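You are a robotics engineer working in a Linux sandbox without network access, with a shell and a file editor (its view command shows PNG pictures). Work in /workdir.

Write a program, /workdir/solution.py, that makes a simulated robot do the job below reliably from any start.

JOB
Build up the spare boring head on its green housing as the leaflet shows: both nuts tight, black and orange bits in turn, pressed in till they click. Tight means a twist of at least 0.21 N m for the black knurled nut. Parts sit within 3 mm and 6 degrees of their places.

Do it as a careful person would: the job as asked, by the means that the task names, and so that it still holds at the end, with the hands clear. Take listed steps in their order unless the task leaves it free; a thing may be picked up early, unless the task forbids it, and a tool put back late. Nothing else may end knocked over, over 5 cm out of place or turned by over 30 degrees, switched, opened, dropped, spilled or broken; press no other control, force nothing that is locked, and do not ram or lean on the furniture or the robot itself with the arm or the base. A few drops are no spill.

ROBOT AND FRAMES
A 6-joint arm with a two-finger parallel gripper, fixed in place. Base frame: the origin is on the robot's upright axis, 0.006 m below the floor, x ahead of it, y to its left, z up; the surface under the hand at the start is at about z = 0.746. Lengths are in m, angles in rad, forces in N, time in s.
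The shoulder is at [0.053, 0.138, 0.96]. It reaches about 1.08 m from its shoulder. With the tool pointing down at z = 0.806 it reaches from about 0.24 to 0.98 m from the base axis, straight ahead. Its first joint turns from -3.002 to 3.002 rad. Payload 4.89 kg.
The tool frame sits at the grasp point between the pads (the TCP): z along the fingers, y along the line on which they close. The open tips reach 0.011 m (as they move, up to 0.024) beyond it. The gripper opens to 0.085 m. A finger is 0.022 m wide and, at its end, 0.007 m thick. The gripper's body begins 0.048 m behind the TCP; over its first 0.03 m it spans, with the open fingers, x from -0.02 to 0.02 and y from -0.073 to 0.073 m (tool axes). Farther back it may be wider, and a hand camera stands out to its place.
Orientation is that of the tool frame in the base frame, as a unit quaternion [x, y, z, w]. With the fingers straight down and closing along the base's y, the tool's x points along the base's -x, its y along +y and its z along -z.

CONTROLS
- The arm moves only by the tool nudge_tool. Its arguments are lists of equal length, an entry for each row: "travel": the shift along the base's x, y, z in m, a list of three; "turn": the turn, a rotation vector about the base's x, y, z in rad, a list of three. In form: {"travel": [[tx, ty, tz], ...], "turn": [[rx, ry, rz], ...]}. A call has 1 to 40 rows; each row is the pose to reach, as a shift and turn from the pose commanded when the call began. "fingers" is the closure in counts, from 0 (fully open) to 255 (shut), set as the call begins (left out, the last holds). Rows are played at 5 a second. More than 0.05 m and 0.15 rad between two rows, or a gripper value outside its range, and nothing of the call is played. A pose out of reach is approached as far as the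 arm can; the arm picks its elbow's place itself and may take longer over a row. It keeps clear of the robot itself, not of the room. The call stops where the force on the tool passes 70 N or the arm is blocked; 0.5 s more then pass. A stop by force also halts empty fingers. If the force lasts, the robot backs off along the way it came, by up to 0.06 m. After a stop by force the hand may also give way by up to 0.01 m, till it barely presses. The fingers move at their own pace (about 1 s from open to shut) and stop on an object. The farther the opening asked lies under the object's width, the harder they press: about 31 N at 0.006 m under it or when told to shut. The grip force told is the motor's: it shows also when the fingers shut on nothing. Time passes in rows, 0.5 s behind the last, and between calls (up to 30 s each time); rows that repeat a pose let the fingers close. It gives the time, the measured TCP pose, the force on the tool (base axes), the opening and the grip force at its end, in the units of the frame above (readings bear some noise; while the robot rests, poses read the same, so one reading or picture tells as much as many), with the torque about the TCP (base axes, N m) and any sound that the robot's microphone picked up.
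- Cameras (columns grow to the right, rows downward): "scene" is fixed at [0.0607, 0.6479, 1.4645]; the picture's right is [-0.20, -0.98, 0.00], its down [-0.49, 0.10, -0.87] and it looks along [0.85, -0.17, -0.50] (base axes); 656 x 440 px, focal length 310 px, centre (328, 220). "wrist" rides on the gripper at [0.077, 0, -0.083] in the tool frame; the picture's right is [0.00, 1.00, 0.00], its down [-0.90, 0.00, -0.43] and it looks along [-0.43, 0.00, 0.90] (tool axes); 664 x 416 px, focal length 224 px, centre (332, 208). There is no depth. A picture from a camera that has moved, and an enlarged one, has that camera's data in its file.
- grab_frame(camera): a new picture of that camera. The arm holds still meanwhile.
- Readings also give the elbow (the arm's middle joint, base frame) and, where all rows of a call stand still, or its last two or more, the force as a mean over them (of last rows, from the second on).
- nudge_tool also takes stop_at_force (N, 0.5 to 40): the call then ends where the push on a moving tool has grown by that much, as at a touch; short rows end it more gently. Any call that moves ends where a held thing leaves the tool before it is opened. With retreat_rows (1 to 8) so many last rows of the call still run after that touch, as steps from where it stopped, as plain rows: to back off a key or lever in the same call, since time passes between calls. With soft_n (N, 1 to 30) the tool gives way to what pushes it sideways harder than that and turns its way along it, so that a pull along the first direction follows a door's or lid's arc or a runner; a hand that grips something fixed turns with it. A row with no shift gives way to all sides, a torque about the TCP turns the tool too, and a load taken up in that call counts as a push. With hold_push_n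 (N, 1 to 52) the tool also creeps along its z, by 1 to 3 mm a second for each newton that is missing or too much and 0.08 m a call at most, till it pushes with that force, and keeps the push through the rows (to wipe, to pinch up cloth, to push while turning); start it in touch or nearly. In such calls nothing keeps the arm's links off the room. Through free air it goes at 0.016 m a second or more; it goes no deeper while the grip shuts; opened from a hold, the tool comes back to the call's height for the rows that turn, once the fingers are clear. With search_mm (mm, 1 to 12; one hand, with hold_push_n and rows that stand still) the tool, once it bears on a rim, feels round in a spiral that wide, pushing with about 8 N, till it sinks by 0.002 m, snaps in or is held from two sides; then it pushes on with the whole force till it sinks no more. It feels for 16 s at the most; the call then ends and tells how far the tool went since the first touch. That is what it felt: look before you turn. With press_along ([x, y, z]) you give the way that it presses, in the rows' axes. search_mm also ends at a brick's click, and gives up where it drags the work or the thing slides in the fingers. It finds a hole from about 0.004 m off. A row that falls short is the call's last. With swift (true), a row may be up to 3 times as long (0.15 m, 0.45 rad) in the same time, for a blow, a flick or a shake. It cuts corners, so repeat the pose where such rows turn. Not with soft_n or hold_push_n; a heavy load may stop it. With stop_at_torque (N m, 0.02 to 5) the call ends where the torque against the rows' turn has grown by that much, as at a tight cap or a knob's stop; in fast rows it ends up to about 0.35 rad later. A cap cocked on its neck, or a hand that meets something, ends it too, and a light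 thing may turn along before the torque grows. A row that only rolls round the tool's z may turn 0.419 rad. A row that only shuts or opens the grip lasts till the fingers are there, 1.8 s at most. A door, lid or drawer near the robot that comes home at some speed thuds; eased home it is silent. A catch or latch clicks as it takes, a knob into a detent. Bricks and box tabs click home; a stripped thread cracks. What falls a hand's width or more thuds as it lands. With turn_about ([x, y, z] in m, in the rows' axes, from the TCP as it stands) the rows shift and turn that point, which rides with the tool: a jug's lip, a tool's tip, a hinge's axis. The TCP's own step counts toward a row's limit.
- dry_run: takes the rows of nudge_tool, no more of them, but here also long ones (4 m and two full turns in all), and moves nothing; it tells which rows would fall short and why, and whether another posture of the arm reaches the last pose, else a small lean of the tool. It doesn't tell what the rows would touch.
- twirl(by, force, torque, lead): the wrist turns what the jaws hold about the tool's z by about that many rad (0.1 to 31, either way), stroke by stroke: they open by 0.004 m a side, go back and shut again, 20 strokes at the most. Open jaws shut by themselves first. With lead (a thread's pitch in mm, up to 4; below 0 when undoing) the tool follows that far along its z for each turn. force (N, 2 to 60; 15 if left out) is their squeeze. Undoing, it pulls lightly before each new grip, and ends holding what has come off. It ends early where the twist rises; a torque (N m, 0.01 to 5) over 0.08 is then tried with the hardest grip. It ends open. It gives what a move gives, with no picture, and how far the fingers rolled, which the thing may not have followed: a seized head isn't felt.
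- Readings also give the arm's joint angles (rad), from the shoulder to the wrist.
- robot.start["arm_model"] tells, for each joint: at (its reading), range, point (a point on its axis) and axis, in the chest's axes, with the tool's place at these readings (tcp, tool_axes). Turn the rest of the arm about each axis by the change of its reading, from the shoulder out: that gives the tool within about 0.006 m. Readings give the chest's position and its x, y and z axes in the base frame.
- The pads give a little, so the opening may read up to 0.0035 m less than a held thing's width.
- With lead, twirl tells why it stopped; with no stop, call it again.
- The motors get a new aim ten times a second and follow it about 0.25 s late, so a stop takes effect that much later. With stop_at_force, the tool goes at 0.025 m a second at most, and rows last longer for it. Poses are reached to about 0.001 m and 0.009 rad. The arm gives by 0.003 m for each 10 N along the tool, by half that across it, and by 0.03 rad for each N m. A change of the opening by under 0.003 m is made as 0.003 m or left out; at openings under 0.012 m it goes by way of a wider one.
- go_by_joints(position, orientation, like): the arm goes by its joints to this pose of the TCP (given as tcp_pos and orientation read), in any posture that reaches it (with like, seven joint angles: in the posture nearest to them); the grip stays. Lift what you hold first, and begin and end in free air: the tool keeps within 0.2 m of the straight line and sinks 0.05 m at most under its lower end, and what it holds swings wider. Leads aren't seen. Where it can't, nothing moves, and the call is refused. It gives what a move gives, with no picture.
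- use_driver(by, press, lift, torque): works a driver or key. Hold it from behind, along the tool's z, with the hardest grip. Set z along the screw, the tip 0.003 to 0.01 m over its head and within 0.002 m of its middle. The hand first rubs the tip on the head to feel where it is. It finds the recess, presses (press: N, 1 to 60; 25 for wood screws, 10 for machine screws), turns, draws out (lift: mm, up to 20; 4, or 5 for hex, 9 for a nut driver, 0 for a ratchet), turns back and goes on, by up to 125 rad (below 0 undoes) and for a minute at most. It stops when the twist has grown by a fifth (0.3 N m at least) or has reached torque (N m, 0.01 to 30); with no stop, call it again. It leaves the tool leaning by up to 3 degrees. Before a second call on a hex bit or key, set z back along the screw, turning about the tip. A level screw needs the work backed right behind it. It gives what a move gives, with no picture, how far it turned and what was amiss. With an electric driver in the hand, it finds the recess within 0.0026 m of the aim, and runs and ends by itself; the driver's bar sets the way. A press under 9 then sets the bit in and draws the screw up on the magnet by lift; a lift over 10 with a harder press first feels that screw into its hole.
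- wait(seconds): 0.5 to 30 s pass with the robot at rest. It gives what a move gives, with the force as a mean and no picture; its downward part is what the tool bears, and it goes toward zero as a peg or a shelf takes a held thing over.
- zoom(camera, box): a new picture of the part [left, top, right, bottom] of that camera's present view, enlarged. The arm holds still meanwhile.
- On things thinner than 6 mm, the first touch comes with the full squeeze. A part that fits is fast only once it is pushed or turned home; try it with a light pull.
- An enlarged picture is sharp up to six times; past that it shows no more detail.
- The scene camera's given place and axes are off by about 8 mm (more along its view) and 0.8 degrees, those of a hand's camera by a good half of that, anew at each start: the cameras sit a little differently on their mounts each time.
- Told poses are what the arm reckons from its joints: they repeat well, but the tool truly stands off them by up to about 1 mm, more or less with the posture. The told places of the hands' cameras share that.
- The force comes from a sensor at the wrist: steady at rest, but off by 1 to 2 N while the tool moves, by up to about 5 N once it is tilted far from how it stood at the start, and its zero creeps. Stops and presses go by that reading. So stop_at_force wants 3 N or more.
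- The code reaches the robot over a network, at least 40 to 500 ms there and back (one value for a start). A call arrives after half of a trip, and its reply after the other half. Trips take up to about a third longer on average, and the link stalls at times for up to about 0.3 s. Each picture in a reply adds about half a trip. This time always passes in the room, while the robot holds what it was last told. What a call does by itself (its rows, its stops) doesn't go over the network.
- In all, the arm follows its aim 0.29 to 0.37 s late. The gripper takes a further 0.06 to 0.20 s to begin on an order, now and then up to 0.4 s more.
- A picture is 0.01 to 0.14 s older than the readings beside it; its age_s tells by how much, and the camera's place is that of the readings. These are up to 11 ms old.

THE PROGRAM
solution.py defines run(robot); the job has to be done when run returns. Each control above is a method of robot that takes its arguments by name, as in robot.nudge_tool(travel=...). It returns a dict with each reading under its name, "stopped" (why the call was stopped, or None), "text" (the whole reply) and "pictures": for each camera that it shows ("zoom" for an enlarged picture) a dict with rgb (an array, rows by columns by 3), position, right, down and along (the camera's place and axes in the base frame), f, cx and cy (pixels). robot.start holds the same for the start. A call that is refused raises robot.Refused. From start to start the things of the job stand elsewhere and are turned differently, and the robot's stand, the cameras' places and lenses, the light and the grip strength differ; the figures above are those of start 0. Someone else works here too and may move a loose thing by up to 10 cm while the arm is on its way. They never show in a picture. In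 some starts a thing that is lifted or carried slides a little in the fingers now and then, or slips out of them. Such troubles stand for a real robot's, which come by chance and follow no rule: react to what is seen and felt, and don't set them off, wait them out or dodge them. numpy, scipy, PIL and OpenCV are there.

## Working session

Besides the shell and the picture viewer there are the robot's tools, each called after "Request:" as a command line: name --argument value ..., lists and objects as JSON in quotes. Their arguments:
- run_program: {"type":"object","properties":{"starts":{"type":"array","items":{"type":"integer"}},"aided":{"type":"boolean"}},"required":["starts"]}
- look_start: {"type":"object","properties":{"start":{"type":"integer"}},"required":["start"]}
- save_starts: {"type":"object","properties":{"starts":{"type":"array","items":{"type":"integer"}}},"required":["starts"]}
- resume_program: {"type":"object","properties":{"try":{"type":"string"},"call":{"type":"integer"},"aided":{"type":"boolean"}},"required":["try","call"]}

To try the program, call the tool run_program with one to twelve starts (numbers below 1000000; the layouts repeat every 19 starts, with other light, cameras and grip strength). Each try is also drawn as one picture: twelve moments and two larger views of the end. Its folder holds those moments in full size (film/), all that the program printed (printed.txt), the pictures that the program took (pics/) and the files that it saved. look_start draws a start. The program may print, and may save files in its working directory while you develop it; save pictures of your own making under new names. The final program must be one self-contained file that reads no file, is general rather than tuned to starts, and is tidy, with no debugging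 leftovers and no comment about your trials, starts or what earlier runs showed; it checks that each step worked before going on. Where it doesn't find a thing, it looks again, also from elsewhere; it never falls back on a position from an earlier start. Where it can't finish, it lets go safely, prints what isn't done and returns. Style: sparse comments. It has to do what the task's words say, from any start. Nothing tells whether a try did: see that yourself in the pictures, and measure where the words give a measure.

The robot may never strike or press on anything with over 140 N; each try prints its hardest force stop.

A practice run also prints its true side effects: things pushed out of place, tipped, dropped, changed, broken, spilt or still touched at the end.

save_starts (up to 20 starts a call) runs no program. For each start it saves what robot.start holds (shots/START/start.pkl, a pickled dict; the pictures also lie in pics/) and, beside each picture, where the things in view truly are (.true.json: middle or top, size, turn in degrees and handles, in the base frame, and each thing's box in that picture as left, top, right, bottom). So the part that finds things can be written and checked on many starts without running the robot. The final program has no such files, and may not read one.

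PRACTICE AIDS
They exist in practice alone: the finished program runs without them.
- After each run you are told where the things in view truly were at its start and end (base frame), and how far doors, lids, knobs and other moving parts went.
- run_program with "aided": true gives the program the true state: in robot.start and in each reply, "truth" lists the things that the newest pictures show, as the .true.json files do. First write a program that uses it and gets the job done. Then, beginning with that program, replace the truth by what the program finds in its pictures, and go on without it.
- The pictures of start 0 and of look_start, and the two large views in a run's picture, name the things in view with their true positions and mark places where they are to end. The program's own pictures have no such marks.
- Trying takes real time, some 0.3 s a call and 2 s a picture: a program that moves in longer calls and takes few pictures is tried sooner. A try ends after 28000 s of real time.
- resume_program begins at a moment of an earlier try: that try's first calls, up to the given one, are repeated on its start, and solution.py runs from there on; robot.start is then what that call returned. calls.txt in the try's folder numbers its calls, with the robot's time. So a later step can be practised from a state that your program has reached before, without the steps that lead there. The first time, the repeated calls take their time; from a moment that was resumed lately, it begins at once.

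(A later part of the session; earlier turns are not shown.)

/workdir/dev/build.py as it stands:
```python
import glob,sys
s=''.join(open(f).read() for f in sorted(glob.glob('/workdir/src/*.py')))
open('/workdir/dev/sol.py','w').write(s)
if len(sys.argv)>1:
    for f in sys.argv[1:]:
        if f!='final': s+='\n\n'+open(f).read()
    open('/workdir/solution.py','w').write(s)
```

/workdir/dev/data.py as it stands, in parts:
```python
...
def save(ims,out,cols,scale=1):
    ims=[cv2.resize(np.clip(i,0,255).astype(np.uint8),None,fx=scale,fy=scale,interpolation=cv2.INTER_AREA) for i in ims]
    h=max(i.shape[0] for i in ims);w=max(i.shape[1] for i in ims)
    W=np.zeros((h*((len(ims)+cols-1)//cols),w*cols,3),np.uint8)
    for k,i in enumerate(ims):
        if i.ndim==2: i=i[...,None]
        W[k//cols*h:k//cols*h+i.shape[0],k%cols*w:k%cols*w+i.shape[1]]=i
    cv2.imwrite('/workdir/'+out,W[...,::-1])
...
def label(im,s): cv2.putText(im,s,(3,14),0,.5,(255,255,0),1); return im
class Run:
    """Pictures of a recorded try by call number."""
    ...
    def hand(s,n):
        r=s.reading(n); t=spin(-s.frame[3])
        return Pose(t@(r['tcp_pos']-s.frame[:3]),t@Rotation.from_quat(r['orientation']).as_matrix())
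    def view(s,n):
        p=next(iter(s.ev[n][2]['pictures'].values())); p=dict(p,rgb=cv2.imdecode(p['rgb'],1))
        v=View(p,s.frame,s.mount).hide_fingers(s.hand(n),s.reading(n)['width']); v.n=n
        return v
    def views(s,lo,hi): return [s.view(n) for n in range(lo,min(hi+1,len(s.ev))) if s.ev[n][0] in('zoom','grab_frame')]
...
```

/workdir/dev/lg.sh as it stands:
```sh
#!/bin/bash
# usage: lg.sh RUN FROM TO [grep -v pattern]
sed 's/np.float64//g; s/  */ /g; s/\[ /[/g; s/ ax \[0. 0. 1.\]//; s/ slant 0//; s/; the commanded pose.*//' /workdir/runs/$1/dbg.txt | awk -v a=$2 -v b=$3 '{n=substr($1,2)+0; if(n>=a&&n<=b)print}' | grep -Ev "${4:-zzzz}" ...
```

```bash
cd /workdir && cat src/10_head.py src/25_shapes.py src/40_arm.py
```

```text
"""Builds up the spare boring head: spindles, cover, nuts, bushes, bits.

All work is done in the bench frame: its origin lies on the bench under the middle bore,
x runs along the bores toward the bit rack, y points to the leaflet and z up.
"""
from collections import Counter
from copy import copy
from dataclasses import dataclass
from functools import cached_property, lru_cache
from itertools import islice, product
from typing import NamedTuple

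import cv2
import numpy as np
from scipy import ndimage
from scipy.optimize import least_squares
from scipy.spatial.transform import Rotation

MM = 0.001
EX, EY, UP = np.eye(3)
DOWN = np.diag([-1.0, 1.0, -1.0])
ROUGH_BENCH_Z = 0.743
FULLY_OPEN = 0.0852
WRIST_LENGTH = 0.242
WRIST_RADIUS = 0.082
# How far the upper arm may lean back at each pan before it meets the robot's own stand
LEAN_BACK = (0.45, 0.55, 0.7, 0.85, 1.2, 1.65, 2.0), (0.8, 0.4, 0.28, 0.25, 0.24, 0.12, 0)
TRAVEL_FLOOR = 0.083
MOST_SLANT = 1.06
SURE = 0.7
NUT_TWIST = 0.3

# The fixture
BORES = np.array([[32 * k, 0, 38] for k in range(-2, 3)]) * MM
STUDS = np.array([[-112, 0, 52], [112, 0, 52]]) * MM
BORE_RADIUS = 5.22 * MM
RACK_FEET = np.array([[x, pitch * k - 20, 5] for x, pitch in ((-215, 54), (210, 48)) for k in range(-2, 3)]) * MM
RAILS = np.array([0, -130, 16]) * MM
BLOCKS = np.array([
    [(-150, -40, -9), (150, 40, 8)], [(-130, -26, -9), (130, 26, 38)],
    [(-130, -26, 0), (130, -18, 52)], [(-130, 18, 0), (130, 26, 52)],
    [(-130, -26, 0), (-83, 26, 52)], [(83, -26, 0), (130, 26, 52)],
    *[[(x - 3.5, -3.5, 0), (x + 3.5, 3.5, 74)] for x in (-112, 112)],
    *[[(x - 6, y - 6, 0), (x + 6, y + 6, 13)] for x in (-140, 140) for y in (-31, 31)],
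    *[[(x - 8, -167, -9), (x + 8, -93, 16)] for x in (-92, 92)],
    [(-237, -162, -9), (-193, 122, 23)], [(196, -138, -9), (224, 98, 23)],
    [(-1000, -180, -9), (-585, 150, 70)]]) * MM
BENCH_SPOTS = np.array([[x, y, 0] for x in range(-400, 310, 35) for y in range(-150, 170, 35)]) * MM
WORK_AREA = np.array([(-0.56, -0.225), (0.378, 0.36)])

SURVEY = [(0, 0.12), (0.15, 0.12), (0.29, 0.12), (0.29, -0.1), (0.15, -0.08), (0, -0.1),
          (-0.17, -0.08), (-0.34, -0.1), (-0.34, 0.12), (-0.17, 0.12)]
# Target along the bores, yaw in degrees, pitch, distance, and the target's offset toward the camera
CALIBRATION_LOOKS = [(0, 90, 0, 0.16, 0.01), (0, 90, 0.6, 0.12, 0.01), (0, 45, -0.15, 0.12, 0.01),
                     (-0.015, 0, 0, 0.09, -0.05), (0, 0, 0, 0.1, 0.06), (0, 135, -0.15, 0.12, 0.01),
                     (0.015, 180, 0, 0.09, -0.05), (0, 180, 0, 0.1, 0.06)]


def box_distance(points, low, high):
    outside = np.moveaxis(np.maximum(low - points, points - high), -1, 0).copy()
    return np.sqrt((np.maximum(outside, 0) ** 2).sum(0)) + np.minimum(outside.max(0), 0)


class Round:
    """A turned part, foot at z = 0: a stack of cylinders (radius, bottom, top), and rims on its end faces."""
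    attitudes = [pointing(np.cos(tilt) * UP + np.sin(tilt) * spoke) for tilt in np.linspace(0, np.pi, 13)
                 for spoke in ring(1 + int(26 * np.sin(tilt)))]

    def __init__(self, name, colour, stack, rims, grip, tips, clarity, lean, loose=2.5, rest=np.pi / 2):
        self.name, self.colour, self.clarity, self.lean, self.loose = name, colour, clarity, lean, loose * MM
        self.stack, self.rims = np.array(stack) * MM, np.array(rims).reshape(-1, 2) * MM
        self.grip, self.tips = self.stack[grip], tips * MM
        self.rests = np.array([0, rest, np.pi])
        self.width, self.height = 2 * self.grip[0], self.stack[-1, 2]
        self.long_axis, self.long_grip = 2, self.height
        self.middle = UP * (self.height / 2 + self.stack[self.stack[:, 0].argmax(), 1:].mean()) / 2
        self.size = np.hypot(self.stack[:, 0].max(), self.height / 2)
        self.cloud = np.concatenate([ring(12) * r + UP * z for r, low, high in self.stack
                                     for z in np.linspace(low, high, 2 + int((high - low) / 0.012))])
        self.ends = np.array([[0], [self.height]]) * UP
        self.core = np.linspace(0.3, 0.9, 12)[:, None] * self.height * UP
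        self.patches = [ring(16) * (r + 0.003) + np.array([[low * UP], [high * UP]]) for r, low, high in self.stack]
        self.grain = 1.7 if self.size > 0.03 else 1.0

    def distance(self, points):
        flat = np.stack([np.hypot(points[..., 0], points[..., 1]), points[..., 2]], -1)
        return np.min([box_distance(flat, (-r, low), (r, high)) for r, low, high in self.stack], 0)

    def outline(self, eye):
        """Points on the edges that are seen from the eye, and the edges' directions."""
        points, tangents = [], []
        toward = unit(at_height(eye, 0) + 1e-9)

        def add_circle(radius, z, face_seen):
            spokes = ring(8 + 4 * int(radius / 0.002))
            spokes = spokes if face_seen else spokes[spokes @ eye > radius]
            points.append(spokes * radius + UP * z)
            tangents.append(spokes[:, [1, 0, 2]] * (-1, 1, 0))

        for r, low, high in self.stack:
            add_circle(r, high, eye[2] > high)
            if high - low < 0.002:  # a chamfer
                continue
            add_circle(r, low, eye[2] < low)
            cosine = r / max(toward @ eye, 1e-6)
            if cosine < 0.7:
                levels = np.linspace(low, high, 3 + int((high - low) * (toward @ unit(eye)) / 0.002))[1:-1, None]
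                for side in (1, -1):
                    spoke = cosine * toward + side * np.sqrt(1 - cosine ** 2) * toward[[1, 0, 2]] * (-1, 1, 0)
                    points.append(r * spoke + UP * levels)
                    tangents.append(UP * np.ones_like(levels))
        outer = sum(map(len, points))
        for r, z in self.rims:
            if (eye[2] > z) == (z > 0):
                add_circle(r, z, True)
        points, tangents = np.concatenate(points), np.concatenate(tangents)
        rays = points[:, None] + unit(eye - points)[:, None] * np.geomspace(0.0007, 0.05, 9)[:, None]
        radial, z = np.hypot(rays[..., 0], rays[..., 1]), rays[..., 2]
        hidden = np.any([(radial < r - 1e-4) & (z > low) & (z < high) for r, low, high in self.stack], (0, 2))
        hidden[outer:] = False
        return points[~hidden], tangents[~hidden]

    def skin(self, eye):
        """Points that show the part's own colour."""
        r, low, high = self.stack[self.stack[:, 0].argmax()]
        return ring(12) * 0.78 * r + UP * np.interp(unit(eye)[2], (-0.7, 0.7), (low, high))


class Plate:
    """The cover, underside at z = 0."""
    name, colour, clarity, lean, loose = "cover", "holed", 0.9, 0.3, 0.0025
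    width, height, size = 0.052, 0.010, 0.133
    long_axis, long_grip = 0, 0.041
    grip = np.array([0.026, 0, 0.01])
    middle, corner = UP * 0.005, np.array([0.130, 0.026, 0.010])
    ends, rests = np.array([[0], [height]]) * UP, np.zeros(1)
    holes = np.array([[x, 0, 10] for x in (-64, -32, 0, 32, 64, -112, 112)]) * MM
    radii = np.array([12.35] * 5 + [4.55] * 2) * MM
    cloud = grid(span(0.13, 0.01), span(0.026, 0.013), (0, 0.01)).reshape(-1, 3)
    core = grid(span(0.1, 0.02), (-0.02, 0.02), [0.005]).reshape(-1, 3)
    patches = [hole + ring(16) * (r + 0.002) for hole, r in zip(holes, radii)]
    attitudes = [spin(yaw) @ rot(EY * pitch) for yaw in np.arange(0, np.pi, 0.1) for pitch in (0, -0.25, 0.25)]
    grain = 1.7

    def distance(self, points):
        return box_distance(points, self.corner * (-1, -1, 0), self.corner)

    def outline(self, eye):
        spokes = ring(24)
        sides = grid(span(0.125, 0.005), (-0.026, 0.026), [0.01]).reshape(-1, 3)
        ends = grid((-0.13, 0.13), span(0.024, 0.004), [0.01]).reshape(-1, 3)
        points = [sides, ends] + [hole + spokes * r for hole, r in zip(self.holes, self.radii)]
        tangents = [EX + 0 * sides, EY + 0 * ends] + [np.cross(UP, spokes)] * len(self.holes)
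        return np.concatenate(points), np.concatenate(tangents)


BIT_STACK = [(5, 0, 18), (8, 18, 34), (3.25, 34, 73)]
SPINDLE = Round("spindle", "dark", [(5, 0, 18), (15.3, 18, 30), (8, 30, 68.6), (6.8, 68.6, 70)], [(6, 70), (5.2, 68.7)], grip=2, tips=45, clarity=0.48, lean=0.95, rest=1.75)
NUT = Round("nut", "dark", [(9, 0, 5), (13.7, 5, 17)], [(4, 0), (4, 17)], grip=1, tips=4, clarity=0.8, lean=0.03, loose=14)
BUSH = Round("bush", "bronze", [(12, 0, 9), (15, 9, 18)], [(8.25, 0), (8.25, 18)], grip=1, tips=7, clarity=0.9, lean=0.03, loose=11)
BLACK_BIT = Round("black bit", "dark", BIT_STACK, [], grip=1, tips=21, clarity=0.65, lean=1.2, loose=13)
ORANGE_BIT = Round("orange bit", "orange", BIT_STACK, [], grip=1, tips=21, clarity=0.65, lean=1.2, loose=13)
COVER = Plate()
STOCK = {COVER: 1, BLACK_BIT: 3, ORANGE_BIT: 2, BUSH: 5, NUT: 2, SPINDLE: 5}


def tip_length(width):
    return 0.0244 - 0.93 * (0.05715 - np.sqrt(0.05715 ** 2 - (width / 2 - 0.005) ** 2))


def finger_sections(width):
    """Cross-sections of a finger in the tool frame: z, inner y, outer y, half width."""
    tip, inner = tip_length(width) / MM, width / 2 / MM
    return np.array([(tip, inner, inner + 7, 11), (tip - 6, inner, inner + 7, 11), (tip - 8, inner, inner + 11, 11),
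                     (tip - 20, inner, inner + 14, 11), (tip - 40, inner, inner + 28, 14),
                     (-50, inner, 62 + inner / 4, 20)]) * MM


def fingertips(opening):
    return np.array([(x, y, z) for z, _, outer, half in finger_sections(opening)[[0, 2, 3]]
                     for x in (-half, half) for y in (-outer, outer)])


@lru_cache(maxsize=None)
def hand_cloud(opening_mm):
    """Points on the surface of the fingers, the gripper's body and the camera."""
    sections = finger_sections(opening_mm * MM)
    points = []
    for z in sections[0, 0] - np.array([0, 3, 6, 8, 12, 16, 20, 25, 30, 35, 40, 47, 54, 61, 68]) * MM:
        inner, outer, half = (np.interp(-z, -sections[:, 0], sections[:, k]) for k in (1, 2, 3))
        section = grid(np.linspace(-half, half, 4), np.linspace(inner, outer, 2 + int((outer - inner) / 0.01)), [z])
        points += [section, section * (1, -1, 1)]
    points.append(grid(span(0.02, 0.01), span(0.073, 0.0122), (-0.05, -0.07, -0.088)))
    points.append(grid(np.linspace(0.04, 0.098, 6), span(0.018, 0.009), (-0.074, -0.094, -0.114)))
    points.append(grid((-0.057, -0.045), span(0.024, 0.012), (-0.078, -0.1, -0.12)))
    points += [ring(20) * 0.041 - UP * back for back in np.arange(0.085, 0.21, 0.02)]
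    return np.concatenate([p.reshape(-1, 3) for p in points])


def lean_and_yaw(R):
    lean = swing(-UP, R[:, 2])
    upright = rot(-lean) @ R
    return lean, np.arctan2(-upright[1, 0], -upright[0, 0])


class Arm:
    """Moves the tool in the bench frame and keeps track of the pose last commanded."""

    def __init__(self, robot):
        self.robot = robot
        self.frame = np.zeros(4)
        self.mount = np.zeros(6)
        self.heard = []
        self.take(robot.start, adopt=True)

    def take(self, reply, adopt):
        self.reply = reply
        if reply.get("heard"):
            self.heard.append(str(reply["heard"]))
        if adopt:
            self.aim = np.array(reply["tcp_pos"]), Rotation.from_quat(reply["orientation"]).as_matrix()

    def from_base(self, p, R=np.eye(3)):
        turn = spin(-self.frame[3])
        return Pose(turn @ (p - self.frame[:3]), turn @ R)

    def to_base(self, pose):
        turn = spin(self.frame[3])
        return turn @ pose.p + self.frame[:3], turn @ pose.R

    @property
    def pose(self):
        return self.from_base(*self.aim)

    @property
    def measured(self):
        return self.from_base(self.reply["tcp_pos"], Rotation.from_quat(self.reply["orientation"]).as_matrix())

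    @property
    def force(self):
        return spin(-self.frame[3]) @ self.reply.get("mean force", self.reply["ft_force"])

    @property
    def twist(self):
        """The torque against a clockwise turn."""
        return self.reply["ft_torque"][2]

    @property
    def width(self):
        return self.reply["width"]

    @property
    def shoulder(self):
        return self.from_base(self.reply["chest position"] + 0.06 * EX).p

    def posture(self, pose):
        """For one pose or many: whether it is comfortably in reach, the last joint's angle, and points along the wrist."""
        x, y, z = np.moveaxis(pose.R, -1, 0)
        wrist = pose.p - WRIST_LENGTH * z - self.shoulder
        radius = flat_distance(wrist, 0)
        pan = np.arctan2(wrist[..., 1], wrist[..., 0]) - np.arcsin(0.134 / np.maximum(radius, 0.134))
        side = np.stack([-np.sin(pan), np.cos(pan), 0 * pan], -1)
        link = unit(np.cross(z, side))
        knuckle = wrist - 0.1 * link
        forearm = knuckle - 0.134 * side
        roll = np.arctan2(dot(link, y), -dot(link, x))
        reach = np.linalg.norm(forearm, axis=-1)
        back = np.arccos(np.minimum((reach ** 2 + 0.027) / (0.85 * reach), 1)) - np.arccos(forearm[..., 2] / reach)
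        fine = ((reach > 0.19) & (reach < 0.803) & (radius > 0.25) & (abs(dot(z, side)) < 0.9) & (abs(roll) < 2.9)
                & (back < np.interp(wrap(pan + self.frame[3]), *LEAN_BACK)))
        return fine, roll, np.array([wrist, wrist - 0.05 * link, knuckle, knuckle - 0.067 * side, forearm]) + self.shoulder

    def path(self, start, goal, step=0.045):
        """Rows along a straight line, turning the way that keeps the last joint inside its range."""
        (lean0, yaw0), (lean1, yaw1) = lean_and_yaw(start.R), lean_and_yaw(goal.R)
        wanted = self.posture(start)[1] - self.posture(goal)[1]
        turn = wanted + wrap(yaw1 - yaw0 - wanted)
        count = max(np.linalg.norm(goal.p - start.p) / step, (abs(turn) + np.linalg.norm(lean1 - lean0)) / 0.14, 1)
        return [Pose(start.p + f * (goal.p - start.p), rot(lean0 + f * (lean1 - lean0)) @ tool(yaw0 + f * turn))
                for f in np.linspace(0, 1, int(np.ceil(count)) + 1)[1:]]

    def rows(self, poses):
        travels, turns, turn = [], [], np.zeros(3)
        for p, R in map(self.to_base, poses):
            short = rotvec(R @ self.aim[1].T)
            turn = min((short, short - 2 * np.pi * unit(short)), key=lambda way: np.linalg.norm(way - turn))
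            travels.append((p - self.aim[0]).tolist())
            turns.append(turn.tolist())
        return {"travel": travels, "turn": turns}

    def can_follow(self, poses):
        picked = np.unique(np.linspace(0, len(poses) - 1, 40).round().astype(int))
        try:
            return "would fall short" not in self.robot.dry_run(**self.rows([poses[i] for i in picked]))["text"]
        except self.robot.Refused:
            return False

    def play(self, poses, **options):
        """True if every row was reached."""
        for k in range(0, len(poses), 22):
            chunk = poses[k:k + 22]
            reply = self.robot.nudge_tool(**self.rows(chunk), **options)
            ended = bool(reply["stopped"]) or any(key.startswith("out of reach") for key in reply)
            self.aim = self.to_base(chunk[-1])
            self.take(reply, adopt=ended or "hold_push_n" in options or "soft_n" in options)
            if ended:
                return False
        return True

    def go(self, goal, step=0.045, hold=0, **options):
        return self.play(self.path(self.pose, goal, step) + [goal] * hold, **options)

    def shift(self, by, **options):
        return self.go(self.pose.shifted(by), **options)

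    def turn(self, angle, **options):
        return self.go(Pose(self.pose.p, spin(angle) @ self.pose.R), **options)

    def set_fingers(self, width):
        counts = int(np.clip(round(255 * (1 - width / FULLY_OPEN)), 0, 255))
        for _ in range(3):
            before = self.width
            self.play([self.pose] * 3, fingers=counts)
            if abs(self.width - width) < 0.002 or abs(self.width - before) < 0.001 or self.reply["grasp_force"] > 15:
                break

    def view(self, camera="wrist", box=None):
        reply = self.robot.zoom(camera=camera, box=box) if box else self.robot.grab_frame(camera=camera)
        picture = next(iter(reply["pictures"].values()))
        if camera == "scene":
            return View(picture, self.frame)
        return View(picture, self.frame, self.mount).hide_fingers(self.measured, self.width)

    def close_up(self, target, radius):
        """An enlarged wrist picture that shows this much round the target."""
        self.play([self.pose])
        start = self.robot.start
        home = Pose(np.array(start["tcp_pos"]), Rotation.from_quat(start["orientation"]).as_matrix())
        lens = View(start["pictures"]["wrist"], np.zeros(4), self.mount)
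        target = home.apply(self.measured.local(target))
        size = np.array(lens.rgb.shape[1::-1])
        half = size / 2 * np.clip(2 * radius * lens.scale(target) / size[1], 1 / 5, 1)
        middle = np.clip(lens.project(target), half, size - half)
        return self.view(box=[int(round(c)) for c in (*(middle - half), *(middle + half))])
```

```bash
cd /workdir && bash dev/lg.sh 025_start8 319 620 | head -120; cat dev/rec.py dev/drop3.py; sed -n 270,330p runs/025_start8/calls.txt | cut -c1-220
```

```text
[319 470s] settle ([-32.1 -0. 113.1] yaw -165) [0.4 1.2 8.1]
[321 473s] lower 6 left 32.3 [-30.4 -0.3 52.3] [-0.2 0.2 -0.9]
[324 475s] likeness 0.40 0.40 752
[325 491s] STOPPED stopped in row 2: it sank and bears again, or is held from two sides
[328 495s] lower 6 left 15.4 [-29.8 1.6 35.4] [0.1 -0. 0.3]
[331 498s] likeness 0.39 0.39 752
[332 509s] STOPPED stopped in row 2: it sank and bears again, or is held from two sides
[335 513s] lower 6 left 3.0 [-26.8 1.9 23. ] [-0.4 0.4 -0.6]
[338 516s] likeness 0.34 0.37 752
[338 516s] > recover MISHAP the spindle didn't go in ([-27.7 2.7 92. ] yaw -164 slant 1) 0.0153
[345 524s] likeness 0.35 0.48 752 SLID [-1.9 0. -3. ] -2.1
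[352 532s] likeness 0.48 0.61 752 SLID [-3.6 -0. -2.7] -4.2
[359 539s] likeness 0.66 0.66 752
[363 544s] settle ([-216.4 -20.8 92.6] yaw -150 slant 6) [-0.2 0.1 0.2]
[365 548s] lower 6 left 2.6 [-214.8 -20.2 7.6] [0.4 0.5 -0. ]
[367 551s] park ([-214.8 -20.2 7.6] ax [0.003 -0. 1. ])
[378 567s] heights [0.4 0.5 0.1] [0.4 0.3 -0.4] None None None [1. 0.81 0.17 0.13 0.09]
[390 579s] take_stock missing {'spindle': 1}
[402 614s] inspect spindle [0.0206 -0.1373 0.0967] 0.43 nothing {'spindle': 1}
[415 638s] inspect spindle [0.0029 -0.0933 0.1334] 0.36 nothing {'spindle': 1}
[428 663s] inspect spindle [0.0079 -0.0073 0.0777] 0.69 nothing {'spindle': 1}
[468 710s] take_stock missing {'spindle': 1}
[480 748s] inspect spindle [0.0036 0.0042 0.0545] 0.85 ([-17.3 -14.7 45.6] ax [0.723 0.631 0.283]) {'spindle': 1}
[480 748s] > pick spindle ([-17.3 -14.7 45.6] ax [0.723 0.631 0.283])
[485 759s] confirm ([-17.3 -14.7 45.6] ax [0.723 0.631 0.283]) [0.5 0.95]
[489 764s] settle ([29.7 41. 118.1] yaw -163 slant 48) [-0.2 0.2 -0.5]
[494 771s] > leave_edge spindle [-17.2 -14.6 45.4]
[494 771s] take 0.95 [-17.3 -14.7 45.6] ([29.7 41. 80.5] yaw -163 slant 48) clear 1.6 w 0.015 grip [-33.9 0. 73.4] lean 37
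[501 780s] likeness 0.63 0.65 798
[505 786s] settle ([-15.1 -8.7 122.9] yaw -150 slant 37) [-0.5 -0.3 -0.2]
[507 789s] lower 6 left 0.6 [0. 0.9 20.6] [0.4 0.2 0. ]
[509 793s] > pick spindle ([-214.8 -20.2 7.6] ax [0.003 -0. 1. ])
[514 798s] confirm ([-214.4 -19.2 7.6]) [0.95 1.09]
[518 803s] settle ([-214.4 -19.2 113.2] yaw -150) [-0.4 -0.1 -0.2]
[523 810s] > leave_edge spindle [-214.3 -19.4 7.6]
[523 810s] take 1.09 [-214.4 -19.2 7.6] ([-214.4 -19.2 76.9] yaw -150) clear 18.0 w 0.015 grip [-0.1 -0. 69.8] lean 0
[530 818s] likeness 0.61 0.60 693
[534 824s] settle ([-32.2 -0.1 113.8] yaw -165) [-0.2 0.6 -0. ]
[536 827s] lower 6 left 2.7 [-31.1 0.2 22.7] [2.2 -0.2 0.2]
[539 830s] likeness 0.56 0.57 693
[543 852s] lower 6 left 3.0 [-31.2 0.1 23. ] [1. -3.2 1.1]
[546 854s] likeness 0.58 0.58 693
[550 876s] lower 6 left 3.2 [-28.7 1.6 23.2] [-6.7 1. 0.6]
[553 879s] likeness 0.45 0.49 693
[553 879s] > recover MISHAP the spindle didn't go in ([-28.4 1.4 93. ] yaw -162) 0.015
[560 887s] likeness 0.28 0.55 693 SLID [-4.9 -0. 0.1] -5.2
[567 894s] likeness 0.63 0.63 693
[571 900s] settle ([-216.5 -20.9 99.1] yaw -150 slant 6) [0.4 0.1 0.2]
[573 904s] lower 6 left 3.2 [-214.5 -19.9 8.2] [0.3 0.2 0.3]
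[575 907s] park ([-214.5 -19.9 8.2] ax [-0.004 -0.003 1. ])
[586 923s] heights [0.3 0.2 0.3] [0.3 -0.5 0.3] [-0.1 -0.4 0.4] None None [1. 0.88 0.93 0.15 0.09]
[586 923s] > pick spindle ([-214.5 -19.9 8.2] ax [-0.004 -0.003 1. ])
[591 929s] confirm ([-214.4 -21.5 8.2]) [0.09 1.15]
[595 934s] settle ([-214.4 -21.5 113.9] yaw 140) [0.1 0.2 -0.3]
[600 942s] > leave_edge spindle [-214.8 -22. 8.2]
[600 942s] take 1.15 [-214.4 -21.5 8.2] ([-214.4 -21.5 77.5] yaw 140) clear 18.0 w 0.016 grip [0.5 -0. 69.1] lean 0
[607 950s] likeness 0.68 0.68 999
[611 955s] settle ([-31.9 -0. 113.2] yaw 150) [-0.2 0.4 0.3]
[613 959s] lower 6 left 3.5 [-31.6 -0.1 23.5] [0.5 0.1 0.4]
[616 962s] likeness 0.57 0.59 999
[620 984s] lower 6 left 3.4 [-31.2 -0.3 23.4] [0.9 -3.6 0.6]
# ---- development only ----
import pickle as _pickle, traceback as _tb, time as _time, os as _os
REPLAY = None
BUDGET = 5000
class Recorder:
    def __init__(s, robot, replay=None):
        s._r = robot; s.Refused = robot.Refused; s.start = robot.start; s.events = []; s.queue = []; s.t = 0
        if replay:
            ev = load_events(replay[0]); s.start = ev[0][2]; s.queue = [e for e in ev[1:] if e[0] != 'note'][:replay[1]]
        s.events.append(('start', {}, s._pack(s.start)))
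    def _pack(s, r):
        r = dict(r)
        r['pictures'] = {k: dict(p, rgb=cv2.imencode('.png', p['rgb'], [cv2.IMWRITE_PNG_COMPRESSION, 1])[1]) for k, p in (r.get('pictures') or {}).items()}
        return r
    def note(s, tag, **kw): s.events.append(('note', tag, kw))
    def __getattr__(s, name):
        def call(**kw):
            if s.queue:
                n, k, r = s.queue.pop(0)
                assert n == name, ('replay diverged', len(s.events), n, name)
                if 'travel' in k and (len(k['travel']) != len(kw['travel']) or not np.allclose(k['travel'], kw['travel'], atol=1e-3)): print('replay differs at', s.n())
            else:
                if s.t > BUDGET: raise RuntimeError('dev budget')
                r = getattr(s._r, name)(**kw)
            s.events.append((name, kw, s._pack(r))); s.t = r.get('time', s.t)
            if r.get('truth'): s.truth = r['truth']
            if r.get('heard'): dbg('HEARD', r['heard'])
            if r.get('stopped') and 'as much as was asked' not in r['stopped']: dbg('STOPPED', r['stopped'][:150])
            for k in r:
                if k.startswith('out of reach'): dbg('SHORT', k, r[k])
            return r
        return call
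    def n(s): return sum(e[0] != 'note' for e in s.events) - 1
def load_events(path):
    ev = _pickle.load(open(path, 'rb'))
    for e in ev:
        if e[0] != 'note':
            for p in e[2]['pictures'].values(): p['rgb'] = cv2.imdecode(p['rgb'], cv2.IMREAD_COLOR)
    return ev
_REC = None
def _f(x):
    if isinstance(x, Pose): return '(%s ax %s)' % (np.round(x.p * 1000, 1), np.round(x.R[:, 2], 3))
    if isinstance(x, (float, np.floating, np.ndarray)): return str(np.round(x, 4))
    return str(x)
_LOG = []
def dbg(*a):
    _LOG.append('[%d %.0fs] ' % (_REC.n(), _REC.t) + ' '.join(_f(x) for x in a))
    if _os.environ.get('OFFLINE'): print(_LOG[-1])
_run = run
def run(robot):
    global _REC
    np.set_printoptions(suppress=True, linewidth=200)
    _REC = Recorder(robot, REPLAY)
    t0 = _time.process_time()
    try:
        _run(_REC)
    except Exception:
        print(_tb.format_exc()[-1500:])
    finally:
        print(_os.getcwd()[-30:], 'calls', _REC.n(), 'time', _REC.t, 'cpu', round(_time.process_time() - t0))
        if not _os.environ.get('OFFLINE'):
            _pickle.dump(_REC.events, open('events.pkl', 'wb')); open('dbg.txt', 'w').write('\n'.join(_LOG) + '\n')
# development only: lets parts fall over the housing to practise the recovery
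DROP = {'spindle': .4, 'cover': .2, 'nut': .4, 'bush': .35, 'black bit': .3, 'orange bit': .4}
_rng = np.random.default_rng()
_follow, _take0 = Hand.follow, Hand.take
_count = Counter()
def _take1(s, part, grasp):
    s.armed = False
    _take0(s, part, grasp)
    s.armed = _rng.random() < DROP[part.shape.name] and part.pose.tilt < .01 and _count[part.shape.name] < 1 + (part.shape in (SPINDLE, BUSH))
def _follow1(s, poses, **o):
    if s.load and s.armed:
        fine = s.arm.path(s.arm.pose, poses[-1], 0.005)
        over = [p for p in fine if abs((p @ s.load.grip).p[1]) < .026 and abs((p @ s.load.grip).p[0]) < .14]
        if over:
            _follow(s, s.arm.path(s.arm.pose, over[_rng.integers(len(over))], .03), **o)
            dbg('DROPPING', s.load.shape.name, s.load.pose); s.armed = False; _count[s.load.shape.name] += 1
            s.arm.play([s.arm.pose.shifted(np.r_[_rng.normal(0, .002, 2), 0]) for _ in range(4)], fingers=int(255 * (1 - (s.load.shape.width + .004) / FULLY_OPEN)))
            s.arm.set_fingers(0); s.load.check()
    return _follow(s, poses, **o)
Hand.follow, Hand.take = _follow1, _take1
BUDGET = 4000
270 382.1 s nudge_tool
271 383.2 s nudge_tool
272 383.5 s zoom
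273 384.9 s nudge_tool
274 386.1 s nudge_tool
275 387.2 s nudge_tool
276 388.4 s nudge_tool
277 390.0 s nudge_tool
278 391.4 s nudge_tool
279 392.7 s nudge_tool
280 393.9 s nudge_tool
281 394.1 s zoom
282 412.4 s nudge_tool
283 413.5 s nudge_tool
284 414.8 s nudge_tool
285 416.2 s nudge_tool
286 417.5 s nudge_tool
287 418.6 s nudge_tool
288 418.9 s zoom
289 431.6 s nudge_tool
290 432.8 s nudge_tool
291 433.9 s nudge_tool
292 435.2 s nudge_tool
293 437.0 s nudge_tool
294 438.4 s nudge_tool
295 440.2 s nudge_tool
296 440.4 s dry_run
297 442.8 s nudge_tool
298 443.9 s nudge_tool
299 444.2 s zoom
300 445.5 s nudge_tool
301 446.6 s nudge_tool
302 447.8 s nudge_tool
303 448.9 s nudge_tool
304 451.4 s nudge_tool
305 453.3 s nudge_tool
306 454.7 s nudge_tool
307 455.9 s nudge_tool
308 456.1 s zoom
309 456.5 s dry_run
310 458.3 s nudge_tool
311 461.2 s nudge_tool
312 462.5 s nudge_tool
313 463.9 s nudge_tool
314 465.0 s nudge_tool
315 465.3 s zoom
316 466.7 s nudge_tool
317 467.9 s nudge_tool
318 469.0 s nudge_tool
319 470.2 s nudge_tool
320 471.6 s nudge_tool
321 472.9 s nudge_tool
322 474.3 s nudge_tool
323 475.4 s nudge_tool
324 475.7 s zoom
325 491.1 s nudge_tool
326 492.2 s nudge_tool
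327 493.6 s nudge_tool
328 495.0 s nudge_tool
329 496.3 s nudge_tool
330 497.5 s nudge_tool
```

```bash
cd /workdir && cat dev/data.py; ls runs/025_start8/pics | head -80 | tr '\n' ' '
```

```text
import sys,glob,pickle,subprocess
subprocess.run(['python3','/workdir/dev/build.py'])
sys.path.insert(0,'/workdir/dev')
from sol import *
import sol
np.set_printoptions(suppress=True,linewidth=200)
def load_events(path):
    ev = pickle.load(open(path, 'rb'))
    for e in ev:
        if e[0] != 'note':
            for p in e[2]['pictures'].values(): p['rgb'] = cv2.imdecode(p['rgb'], cv2.IMREAD_COLOR)
    return ev
class D:
    def __init__(s,d):
        s.d=d; ev=load_events(d+'/events.pkl'); s.ev=ev; s.survey=[]; s.close=[]; s.all={}
        for e in ev:
            if e[0]=='note':
                if e[1]=='cal': s.frame,s.mount=e[2]['frame'],e[2]['mount']
                if e[1]=='survey': s.survey.append(View(pic,s.frame,s.mount))
                if e[1]=='close': s.close.append((View(pic,s.frame,s.mount),e[2]['t']))
                if e[1]=='truth': s.T=e[2]['T']
            else:
                for t in e[2].get('truth') or []: s.all[t['name'],tuple(t['centre'])]=t
                for p in e[2]['pictures'].values(): pic=p
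    def loc(s,t): return rot(-UP*s.frame[3])@(np.array(t['centre'])-s.frame[:3])
DIRS=sorted(glob.glob('/workdir/runs/009_*')+glob.glob('/workdir/runs/010_*'),key=lambda d:int(d.split('start')[1]))
def save(ims,out,cols,scale=1):
    ims=[cv2.resize(np.clip(i,0,255).astype(np.uint8),None,fx=scale,fy=scale,interpolation=cv2.INTER_AREA) for i in ims]
    h=max(i.shape[0] for i in ims);w=max(i.shape[1] for i in ims)
    W=np.zeros((h*((len(ims)+cols-1)//cols),w*cols,3),np.uint8)
    for k,i in enumerate(ims):
        if i.ndim==2: i=i[...,None]
        W[k//cols*h:k//cols*h+i.shape[0],k%cols*w:k%cols*w+i.shape[1]]=i
    cv2.imwrite('/workdir/'+out,W[...,::-1])
SH={'spindle':SPINDLE,'nut':NUT,'bush':BUSH,'black bor':BLACK_BIT,'orange':ORANGE_BIT,'cover':COVER}
def shape_of(t): return [v for k,v in SH.items() if k in t['name']][0]
def draw(view,items,im=None,k=1):
    im=cv2.resize(view.rgb.astype(np.uint8),None,fx=k,fy=k,interpolation=cv2.INTER_CUBIC) if im is None else im
    for it in items:
        sh,pose=it[:2]; col=it[2] if len(it)>2 else (255,0,255)
        pts,px,n=seen_outline(sh,pose,view)
        for p,f in zip(px,view.read(view.free,px)):
            if f>.5: cv2.circle(im,tuple((((p+.5)*k-.5)*16).astype(int).tolist()),16,col,-1,cv2.LINE_AA,4)
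    return im
def label(im,s): cv2.putText(im,s,(3,14),0,.5,(255,255,0),1); return im
class Run:
    """Pictures of a recorded try by call number."""
    def __init__(s,d):
        s.ev=[];s.notes=[]
        for e in pickle.load(open(d+'/events.pkl','rb')):
            if e[0]=='note':
                s.notes.append((len(s.ev)-1,e[1],e[2]))
                if e[1]=='cal': s.frame,s.mount=e[2]['frame'],e[2]['mount']
            else: s.ev.append(e)
    def reading(s,n):
        while s.ev[n][0]=='dry_run' or 'tcp_pos' not in s.ev[n][2]: n-=1
        return s.ev[n][2]
    def hand(s,n):
        r=s.reading(n); t=spin(-s.frame[3])
        return Pose(t@(r['tcp_pos']-s.frame[:3]),t@Rotation.from_quat(r['orientation']).as_matrix())
    def view(s,n):
        p=next(iter(s.ev[n][2]['pictures'].values())); p=dict(p,rgb=cv2.imdecode(p['rgb'],1))
        v=View(p,s.frame,s.mount).hide_fingers(s.hand(n),s.reading(n)['width']); v.n=n
        return v
    def views(s,lo,hi): return [s.view(n) for n in range(lo,min(hi+1,len(s.ev))) if s.ev[n][0] in('zoom','grab_frame')]
class FakeArm(Arm):
    """An arm that only pretends, for planning tests."""
    def __init__(s,frame):
        s.frame=frame; s.mount=np.zeros(6); s.heard=[]; s.reply={'chest position':np.array([0,0,.96]),'width':.03}; s.aim=s.to_base(Pose(np.array([0,-.05,.2]),tool(1.57)))
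    measured=property(lambda s:s.pose)
    def can_follow(s,poses): return True
    def play(s,poses,**o): s.aim=s.to_base(poses[-1]); return True
    def set_fingers(s,w): s.reply['width']=w
NAMES={s.name:s for s in STOCK}
def unpack(x):
    p,frame,mount,hand,w=x
    return View(dict(p,rgb=cv2.imdecode(p['rgb'],1)),frame,mount).hide_fingers(Pose(*hand),w)
def world_of(w):
    world=World(); world.leaflet=Pose(*w['leaflet']); world.parts=[Part(NAMES[n],Pose(*p),f) for n,p,f in w['parts']]; return world
000_scene.json 000_scene.png 000_wrist.json 000_wrist.png 001_scene.json 001_scene.png 003_wrist.json 003_wrist.png 005_zoom.json 005_zoom.png 010_zoom.json 010_zoom.png 015_zoom.json 015_zoom.png 020_zoom.json 020_zoom.png 025_zoom.json 025_zoom.png 029_zoom.json 029_zoom.png 034_zoom.json 034_zoom.png 039_zoom.json 039_zoom.png 043_zoom.json 043_zoom.png 048_zoom.json 048_zoom.png 052_zoom.json 052_zoom.png 057_zoom.json 057_zoom.png 062_zoom.json 062_zoom.png 066_zoom.json 066_zoom.png 071_zoom.json 071_zoom.png 076_zoom.json 076_zoom.png 080_zoom.json 080_zoom.png 085_zoom.json 085_zoom.png 090_zoom.json 090_zoom.png 096_zoom.json 096_zoom.png 1009_zoom.json 1009_zoom.png 1016_zoom.json 1016_zoom.png 1029_zoom.json 1029_zoom.png 1033_zoom.json 1033_zoom.png 1038_zoom.json 1038_zoom.png 1048_zoom.json 1048_zoom.png 1055_zoom.json 1055_zoom.png 1064_zoom.json 1064_zoom.png 1071_zoom.json 1071_zoom.png 1078_zoom.json 1078_zoom.png 107_zoom.json 107_zoom.png 1085_zoom.json 1085_zoom.png 1101_zoom.json 1101_zoom.png 1105_zoom.json 1105_zoom.png 1110_zoom.json 1110_zoom.png 1119_zoom.json 1119_zoom.png 
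```

```bash
cd /workdir && cat > dev/t40.py <<'E'
from data import *
R=Run('/workdir/runs/025_start8')
ns=[v.n for v in R.views(270,380)]
print(ns)
ims=[]
for n in [272,281,288,315,324,331,338]+ns[-3:]+[501,530,539,546]:
    v=R.view(n); ims.append(label(cv2.resize(v.rgb.astype(np.uint8),(498,312)),str(n)))
save(ims,'a.png',3)
for n in range(276,294):
    e=R.ev[n]
    print(n,e[0],{k:v for k,v in e[1].items() if k not in('travel','turn')},np.round(R.hand(n).p*1000,1),e[2].get('ft_force'),e[2].get('stopped'), [ (k,v) for k,v in e[2].items() if 'since' in k or 'search' in k])
E
cd dev && python3 t40.py; cd ..; bash dev/lg.sh 025_start8 0 2000 | grep -E "lower" | awk '{print $1,$6,$7,$8,$9}' | tr '\n' ';' | cut -c1-3500
```

```text
[272, 281, 288, 299, 308, 315, 324, 331, 338, 345, 352, 359, 374, 378]
276 nudge_tool {} [  0.2  -0.4 113.6] [0.0, -0.3, -1.6] None []
277 nudge_tool {'stop_at_force': 6} [  0.4  -0.3 106.6] [0.2, -0.4, 0.9] stopped in row 4: the force on the tool changed by as much as was asked; the commanded pose now lies on the row's line, as far along as the tool got []
278 nudge_tool {} [  0.4  -0.3 106.6] [0.3, -0.2, 0.0] None []
279 nudge_tool {} [  0.4  -0.3 106.6] [0.2, 0.0, 0.0] None []
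280 nudge_tool {} [  0.4  -0.3 106.6] [0.4, -0.2, -0.1] None []
281 zoom {'camera': 'wrist', 'box': [200, 146, 464, 312]} [  0.4  -0.3 106.6] None None []
282 nudge_tool {'hold_push_n': 8, 'search_mm': 2, 'press_along': [0, 0, -1]} [  0.5   1.4 101. ] [0.3, -0.7, 5.5] None [('the tool went since the first touch', [0.0017, -0.0004, -0.0056])]
283 nudge_tool {} [  0.8   0.9 101. ] [1.2, -0.3, 2.4] None []
284 nudge_tool {'stop_at_force': 6} [ 0.7  0.5 99.8] [0.0, -0.2, -2.1] stopped in row 3: the force on the tool changed by as much as was asked; the commanded pose now lies on the row's line, as far along as the tool got []
285 nudge_tool {} [  0.9   0.5 100.5] [0.1, -0.1, -1.8] None []
286 nudge_tool {} [  0.9   0.5 100.5] [0.3, -0.2, -1.9] None []
287 nudge_tool {} [  0.9   0.5 100.5] [0.1, -0.2, -1.8] None []
288 zoom {'camera': 'wrist', 'box': [200, 146, 464, 312]} [  0.9   0.5 100.5] None None []
289 nudge_tool {'hold_push_n': 8, 'search_mm': 5, 'press_along': [0, 0, -1]} [ 0.4  3.7 84.9] [0.0, 0.5, 0.5] stopped in row 2: it sank and bears again, or is held from two sides; the commanded pose is now the measured one [('the tool went since the first touch', [0.0024, 0.0005, -0.011])]
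290 nudge_tool {} [ 0.5  3.6 85.8] [0.2, 0.2, -1.3] None []
291 nudge_tool {'stop_at_force': 6} [ 0.5  3.6 85.4] [-0.1, 0.4, -1.3] None []
292 nudge_tool {} [ 0.5  3.6 85.5] [0.0, 0.1, -1.5] None []
293 nudge_tool {'fingers': 171} [ 0.5  3.6 85.5] [0.1, 0.2, 0.0] None []
[104 -0.2 [64.2 0.2 19.8];[135 0.1 [31.5 -0.2 20.1];[278 16.9 [-0. -0.5 36.9];[285 10.8 [-0.2 0.3 30.8];[292 -3.9 [-5.7 2.8 16.1];[321 32.3 [-30.4 -0.3 52.3];[328 15.4 [-29.8 1.6 35.4];[335 3.0 [-26.8 1.9 23.;[365 2.6 [-214.8 -20.2 7.6];[507 0.6 [0. 0.9 20.6];[536 2.7 [-31.1 0.2 22.7];[543 3.0 [-31.2 0.1 23.;[550 3.2 [-28.7 1.6 23.2];[573 3.2 [-214.5 -19.9 8.2];[613 3.5 [-31.6 -0.1 23.5];[620 3.4 [-31.2 -0.3 23.4];[627 4.2 [-31.6 0.3 24.2];[643 3.6 [-214.3 -20.3 8.6];[683 3.9 [-31.4 -0.2 23.9];[690 3.8 [-32.1 -0.4 23.8];[697 2.8 [-32.1 -0.2 22.8];[713 3.0 [-214.3 -20.3 8.;[753 21.0 [-32.6 0.5 41.;[760 3.5 [-30.5 -0.7 23.5];[767 3.2 [-29.7 -1.2 23.2];[783 21.1 [-215. -19.5 26.1];[790 2.9 [-212.8 -20. 7.9];[830 18.9 [-31.4 -0.5 38.9];[837 3.0 [-31.3 -0.3 23.;[844 3.1 [-31. -0. 23.1];[867 21.4 [-215.4 -20.1 26.4];[874 3.6 [-213.4 -20.7 8.6];[914 4.2 [-32.1 -0.3 24.2];[921 3.7 [-28.3 -1.5 23.7];[928 3.6 [-28. -2.5 23.6];[944 21.1 [-214.8 -20. 26.1];[951 20.5 [-212.5 -22.5 25.5];[958 3.4 [-213.5 -21.4 8.4];[998 3.7 [-31.6 -0.2 23.7];[1005 3.2 [-31.4 -0.1 23.2];[1012 3.3 [-32. -0.9 23.3];[1028 3.1 [-215.5 -19.9 8.1];[1068 3.5 [-31.9 -0.1 23.5];[1075 3.7 [-28.9 -2. 23.7];[1082 2.9 [-29. -1.6 22.9];[1098 20.8 [-215. -20. 25.8];[1105 2.8 [-212.8 -20.1 7.8];[1145 3.0 [-31.5 -0.2 23.;[1152 3.2 [-32.3 0.1 23.2];[1159 3.0 [-31.9 -0.2 23.;[1175 3.3 [-215.2 -20. 8.3];[1215 21.4 [-32.7 1. 41.4];[1222 3.8 [-31.2 -0.5 23.8];[1229 4.0 [-29.5 -1.7 24.;[1245 21.2 [-215.2 -19.9 26.2];[1252 3.0 [-212.8 -20.6 8.;[1292 3.3 [-31.3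 -0.5 23.3];[1299 3.3 [-30.6 -1. 23.3];[1306 4.2 [-31. -0.7 24.2];[1322 3.9 [-214.7 -19.7 8.9];[1362 20.4 [-31.9 0.1 40.4];[1369 3.5 [-30.9 -0.4 23.5];[1376 3.4 [-30.9 -0.9 23.4];[1392 3.5 [-214.7 -20.5 8.5];[1432 3.8 [-31.7 -0.6 23.8];[1439 3.9 [-30.4 -1.4 23.9];[1446 3.0 [-29.5 -1.5 23.;[1462 21.1 [-215.2 -19.5 26.1];[1469 4.3 [-213.9 -20.1 9.3];[1509 4.4 [-31.2 -0.2 24.4];[1516 3.6 [-31.4 -0.3 23.6];[1523 3.5 [-31.7 -0.7 23.5];[1539 3.7 [-215.3 -19.6 8.7];[1579 4.4 [-31.7 0. 24.4];[1586 4.1 [-28.1 -2.3 24.1];[1593 3.7 [-28. -2.3 23.7];[1616 21.5 [-215.3 -19.9 26.5];[1623 3.8 [-213.7 -19.9 8.8];[1663 4.2 [-31.6 0.1 24.2];[1670 4.0 [-31.7 -0.4 24.;[1677 3.0 [-31.7 -0. 23.;[1693 3.3 [-215. -19.8 8.3];[1733 3.6 [-31.5 -0. 23.6];[1740 2.9 [-28.5 -1.6 22.9];[1747 3.2 [-29. -2. 23.2];[1763 20.4 [-214.8 -19.9 25.4];[1770 2.6 [-212.9 -19.8 7.6];
```

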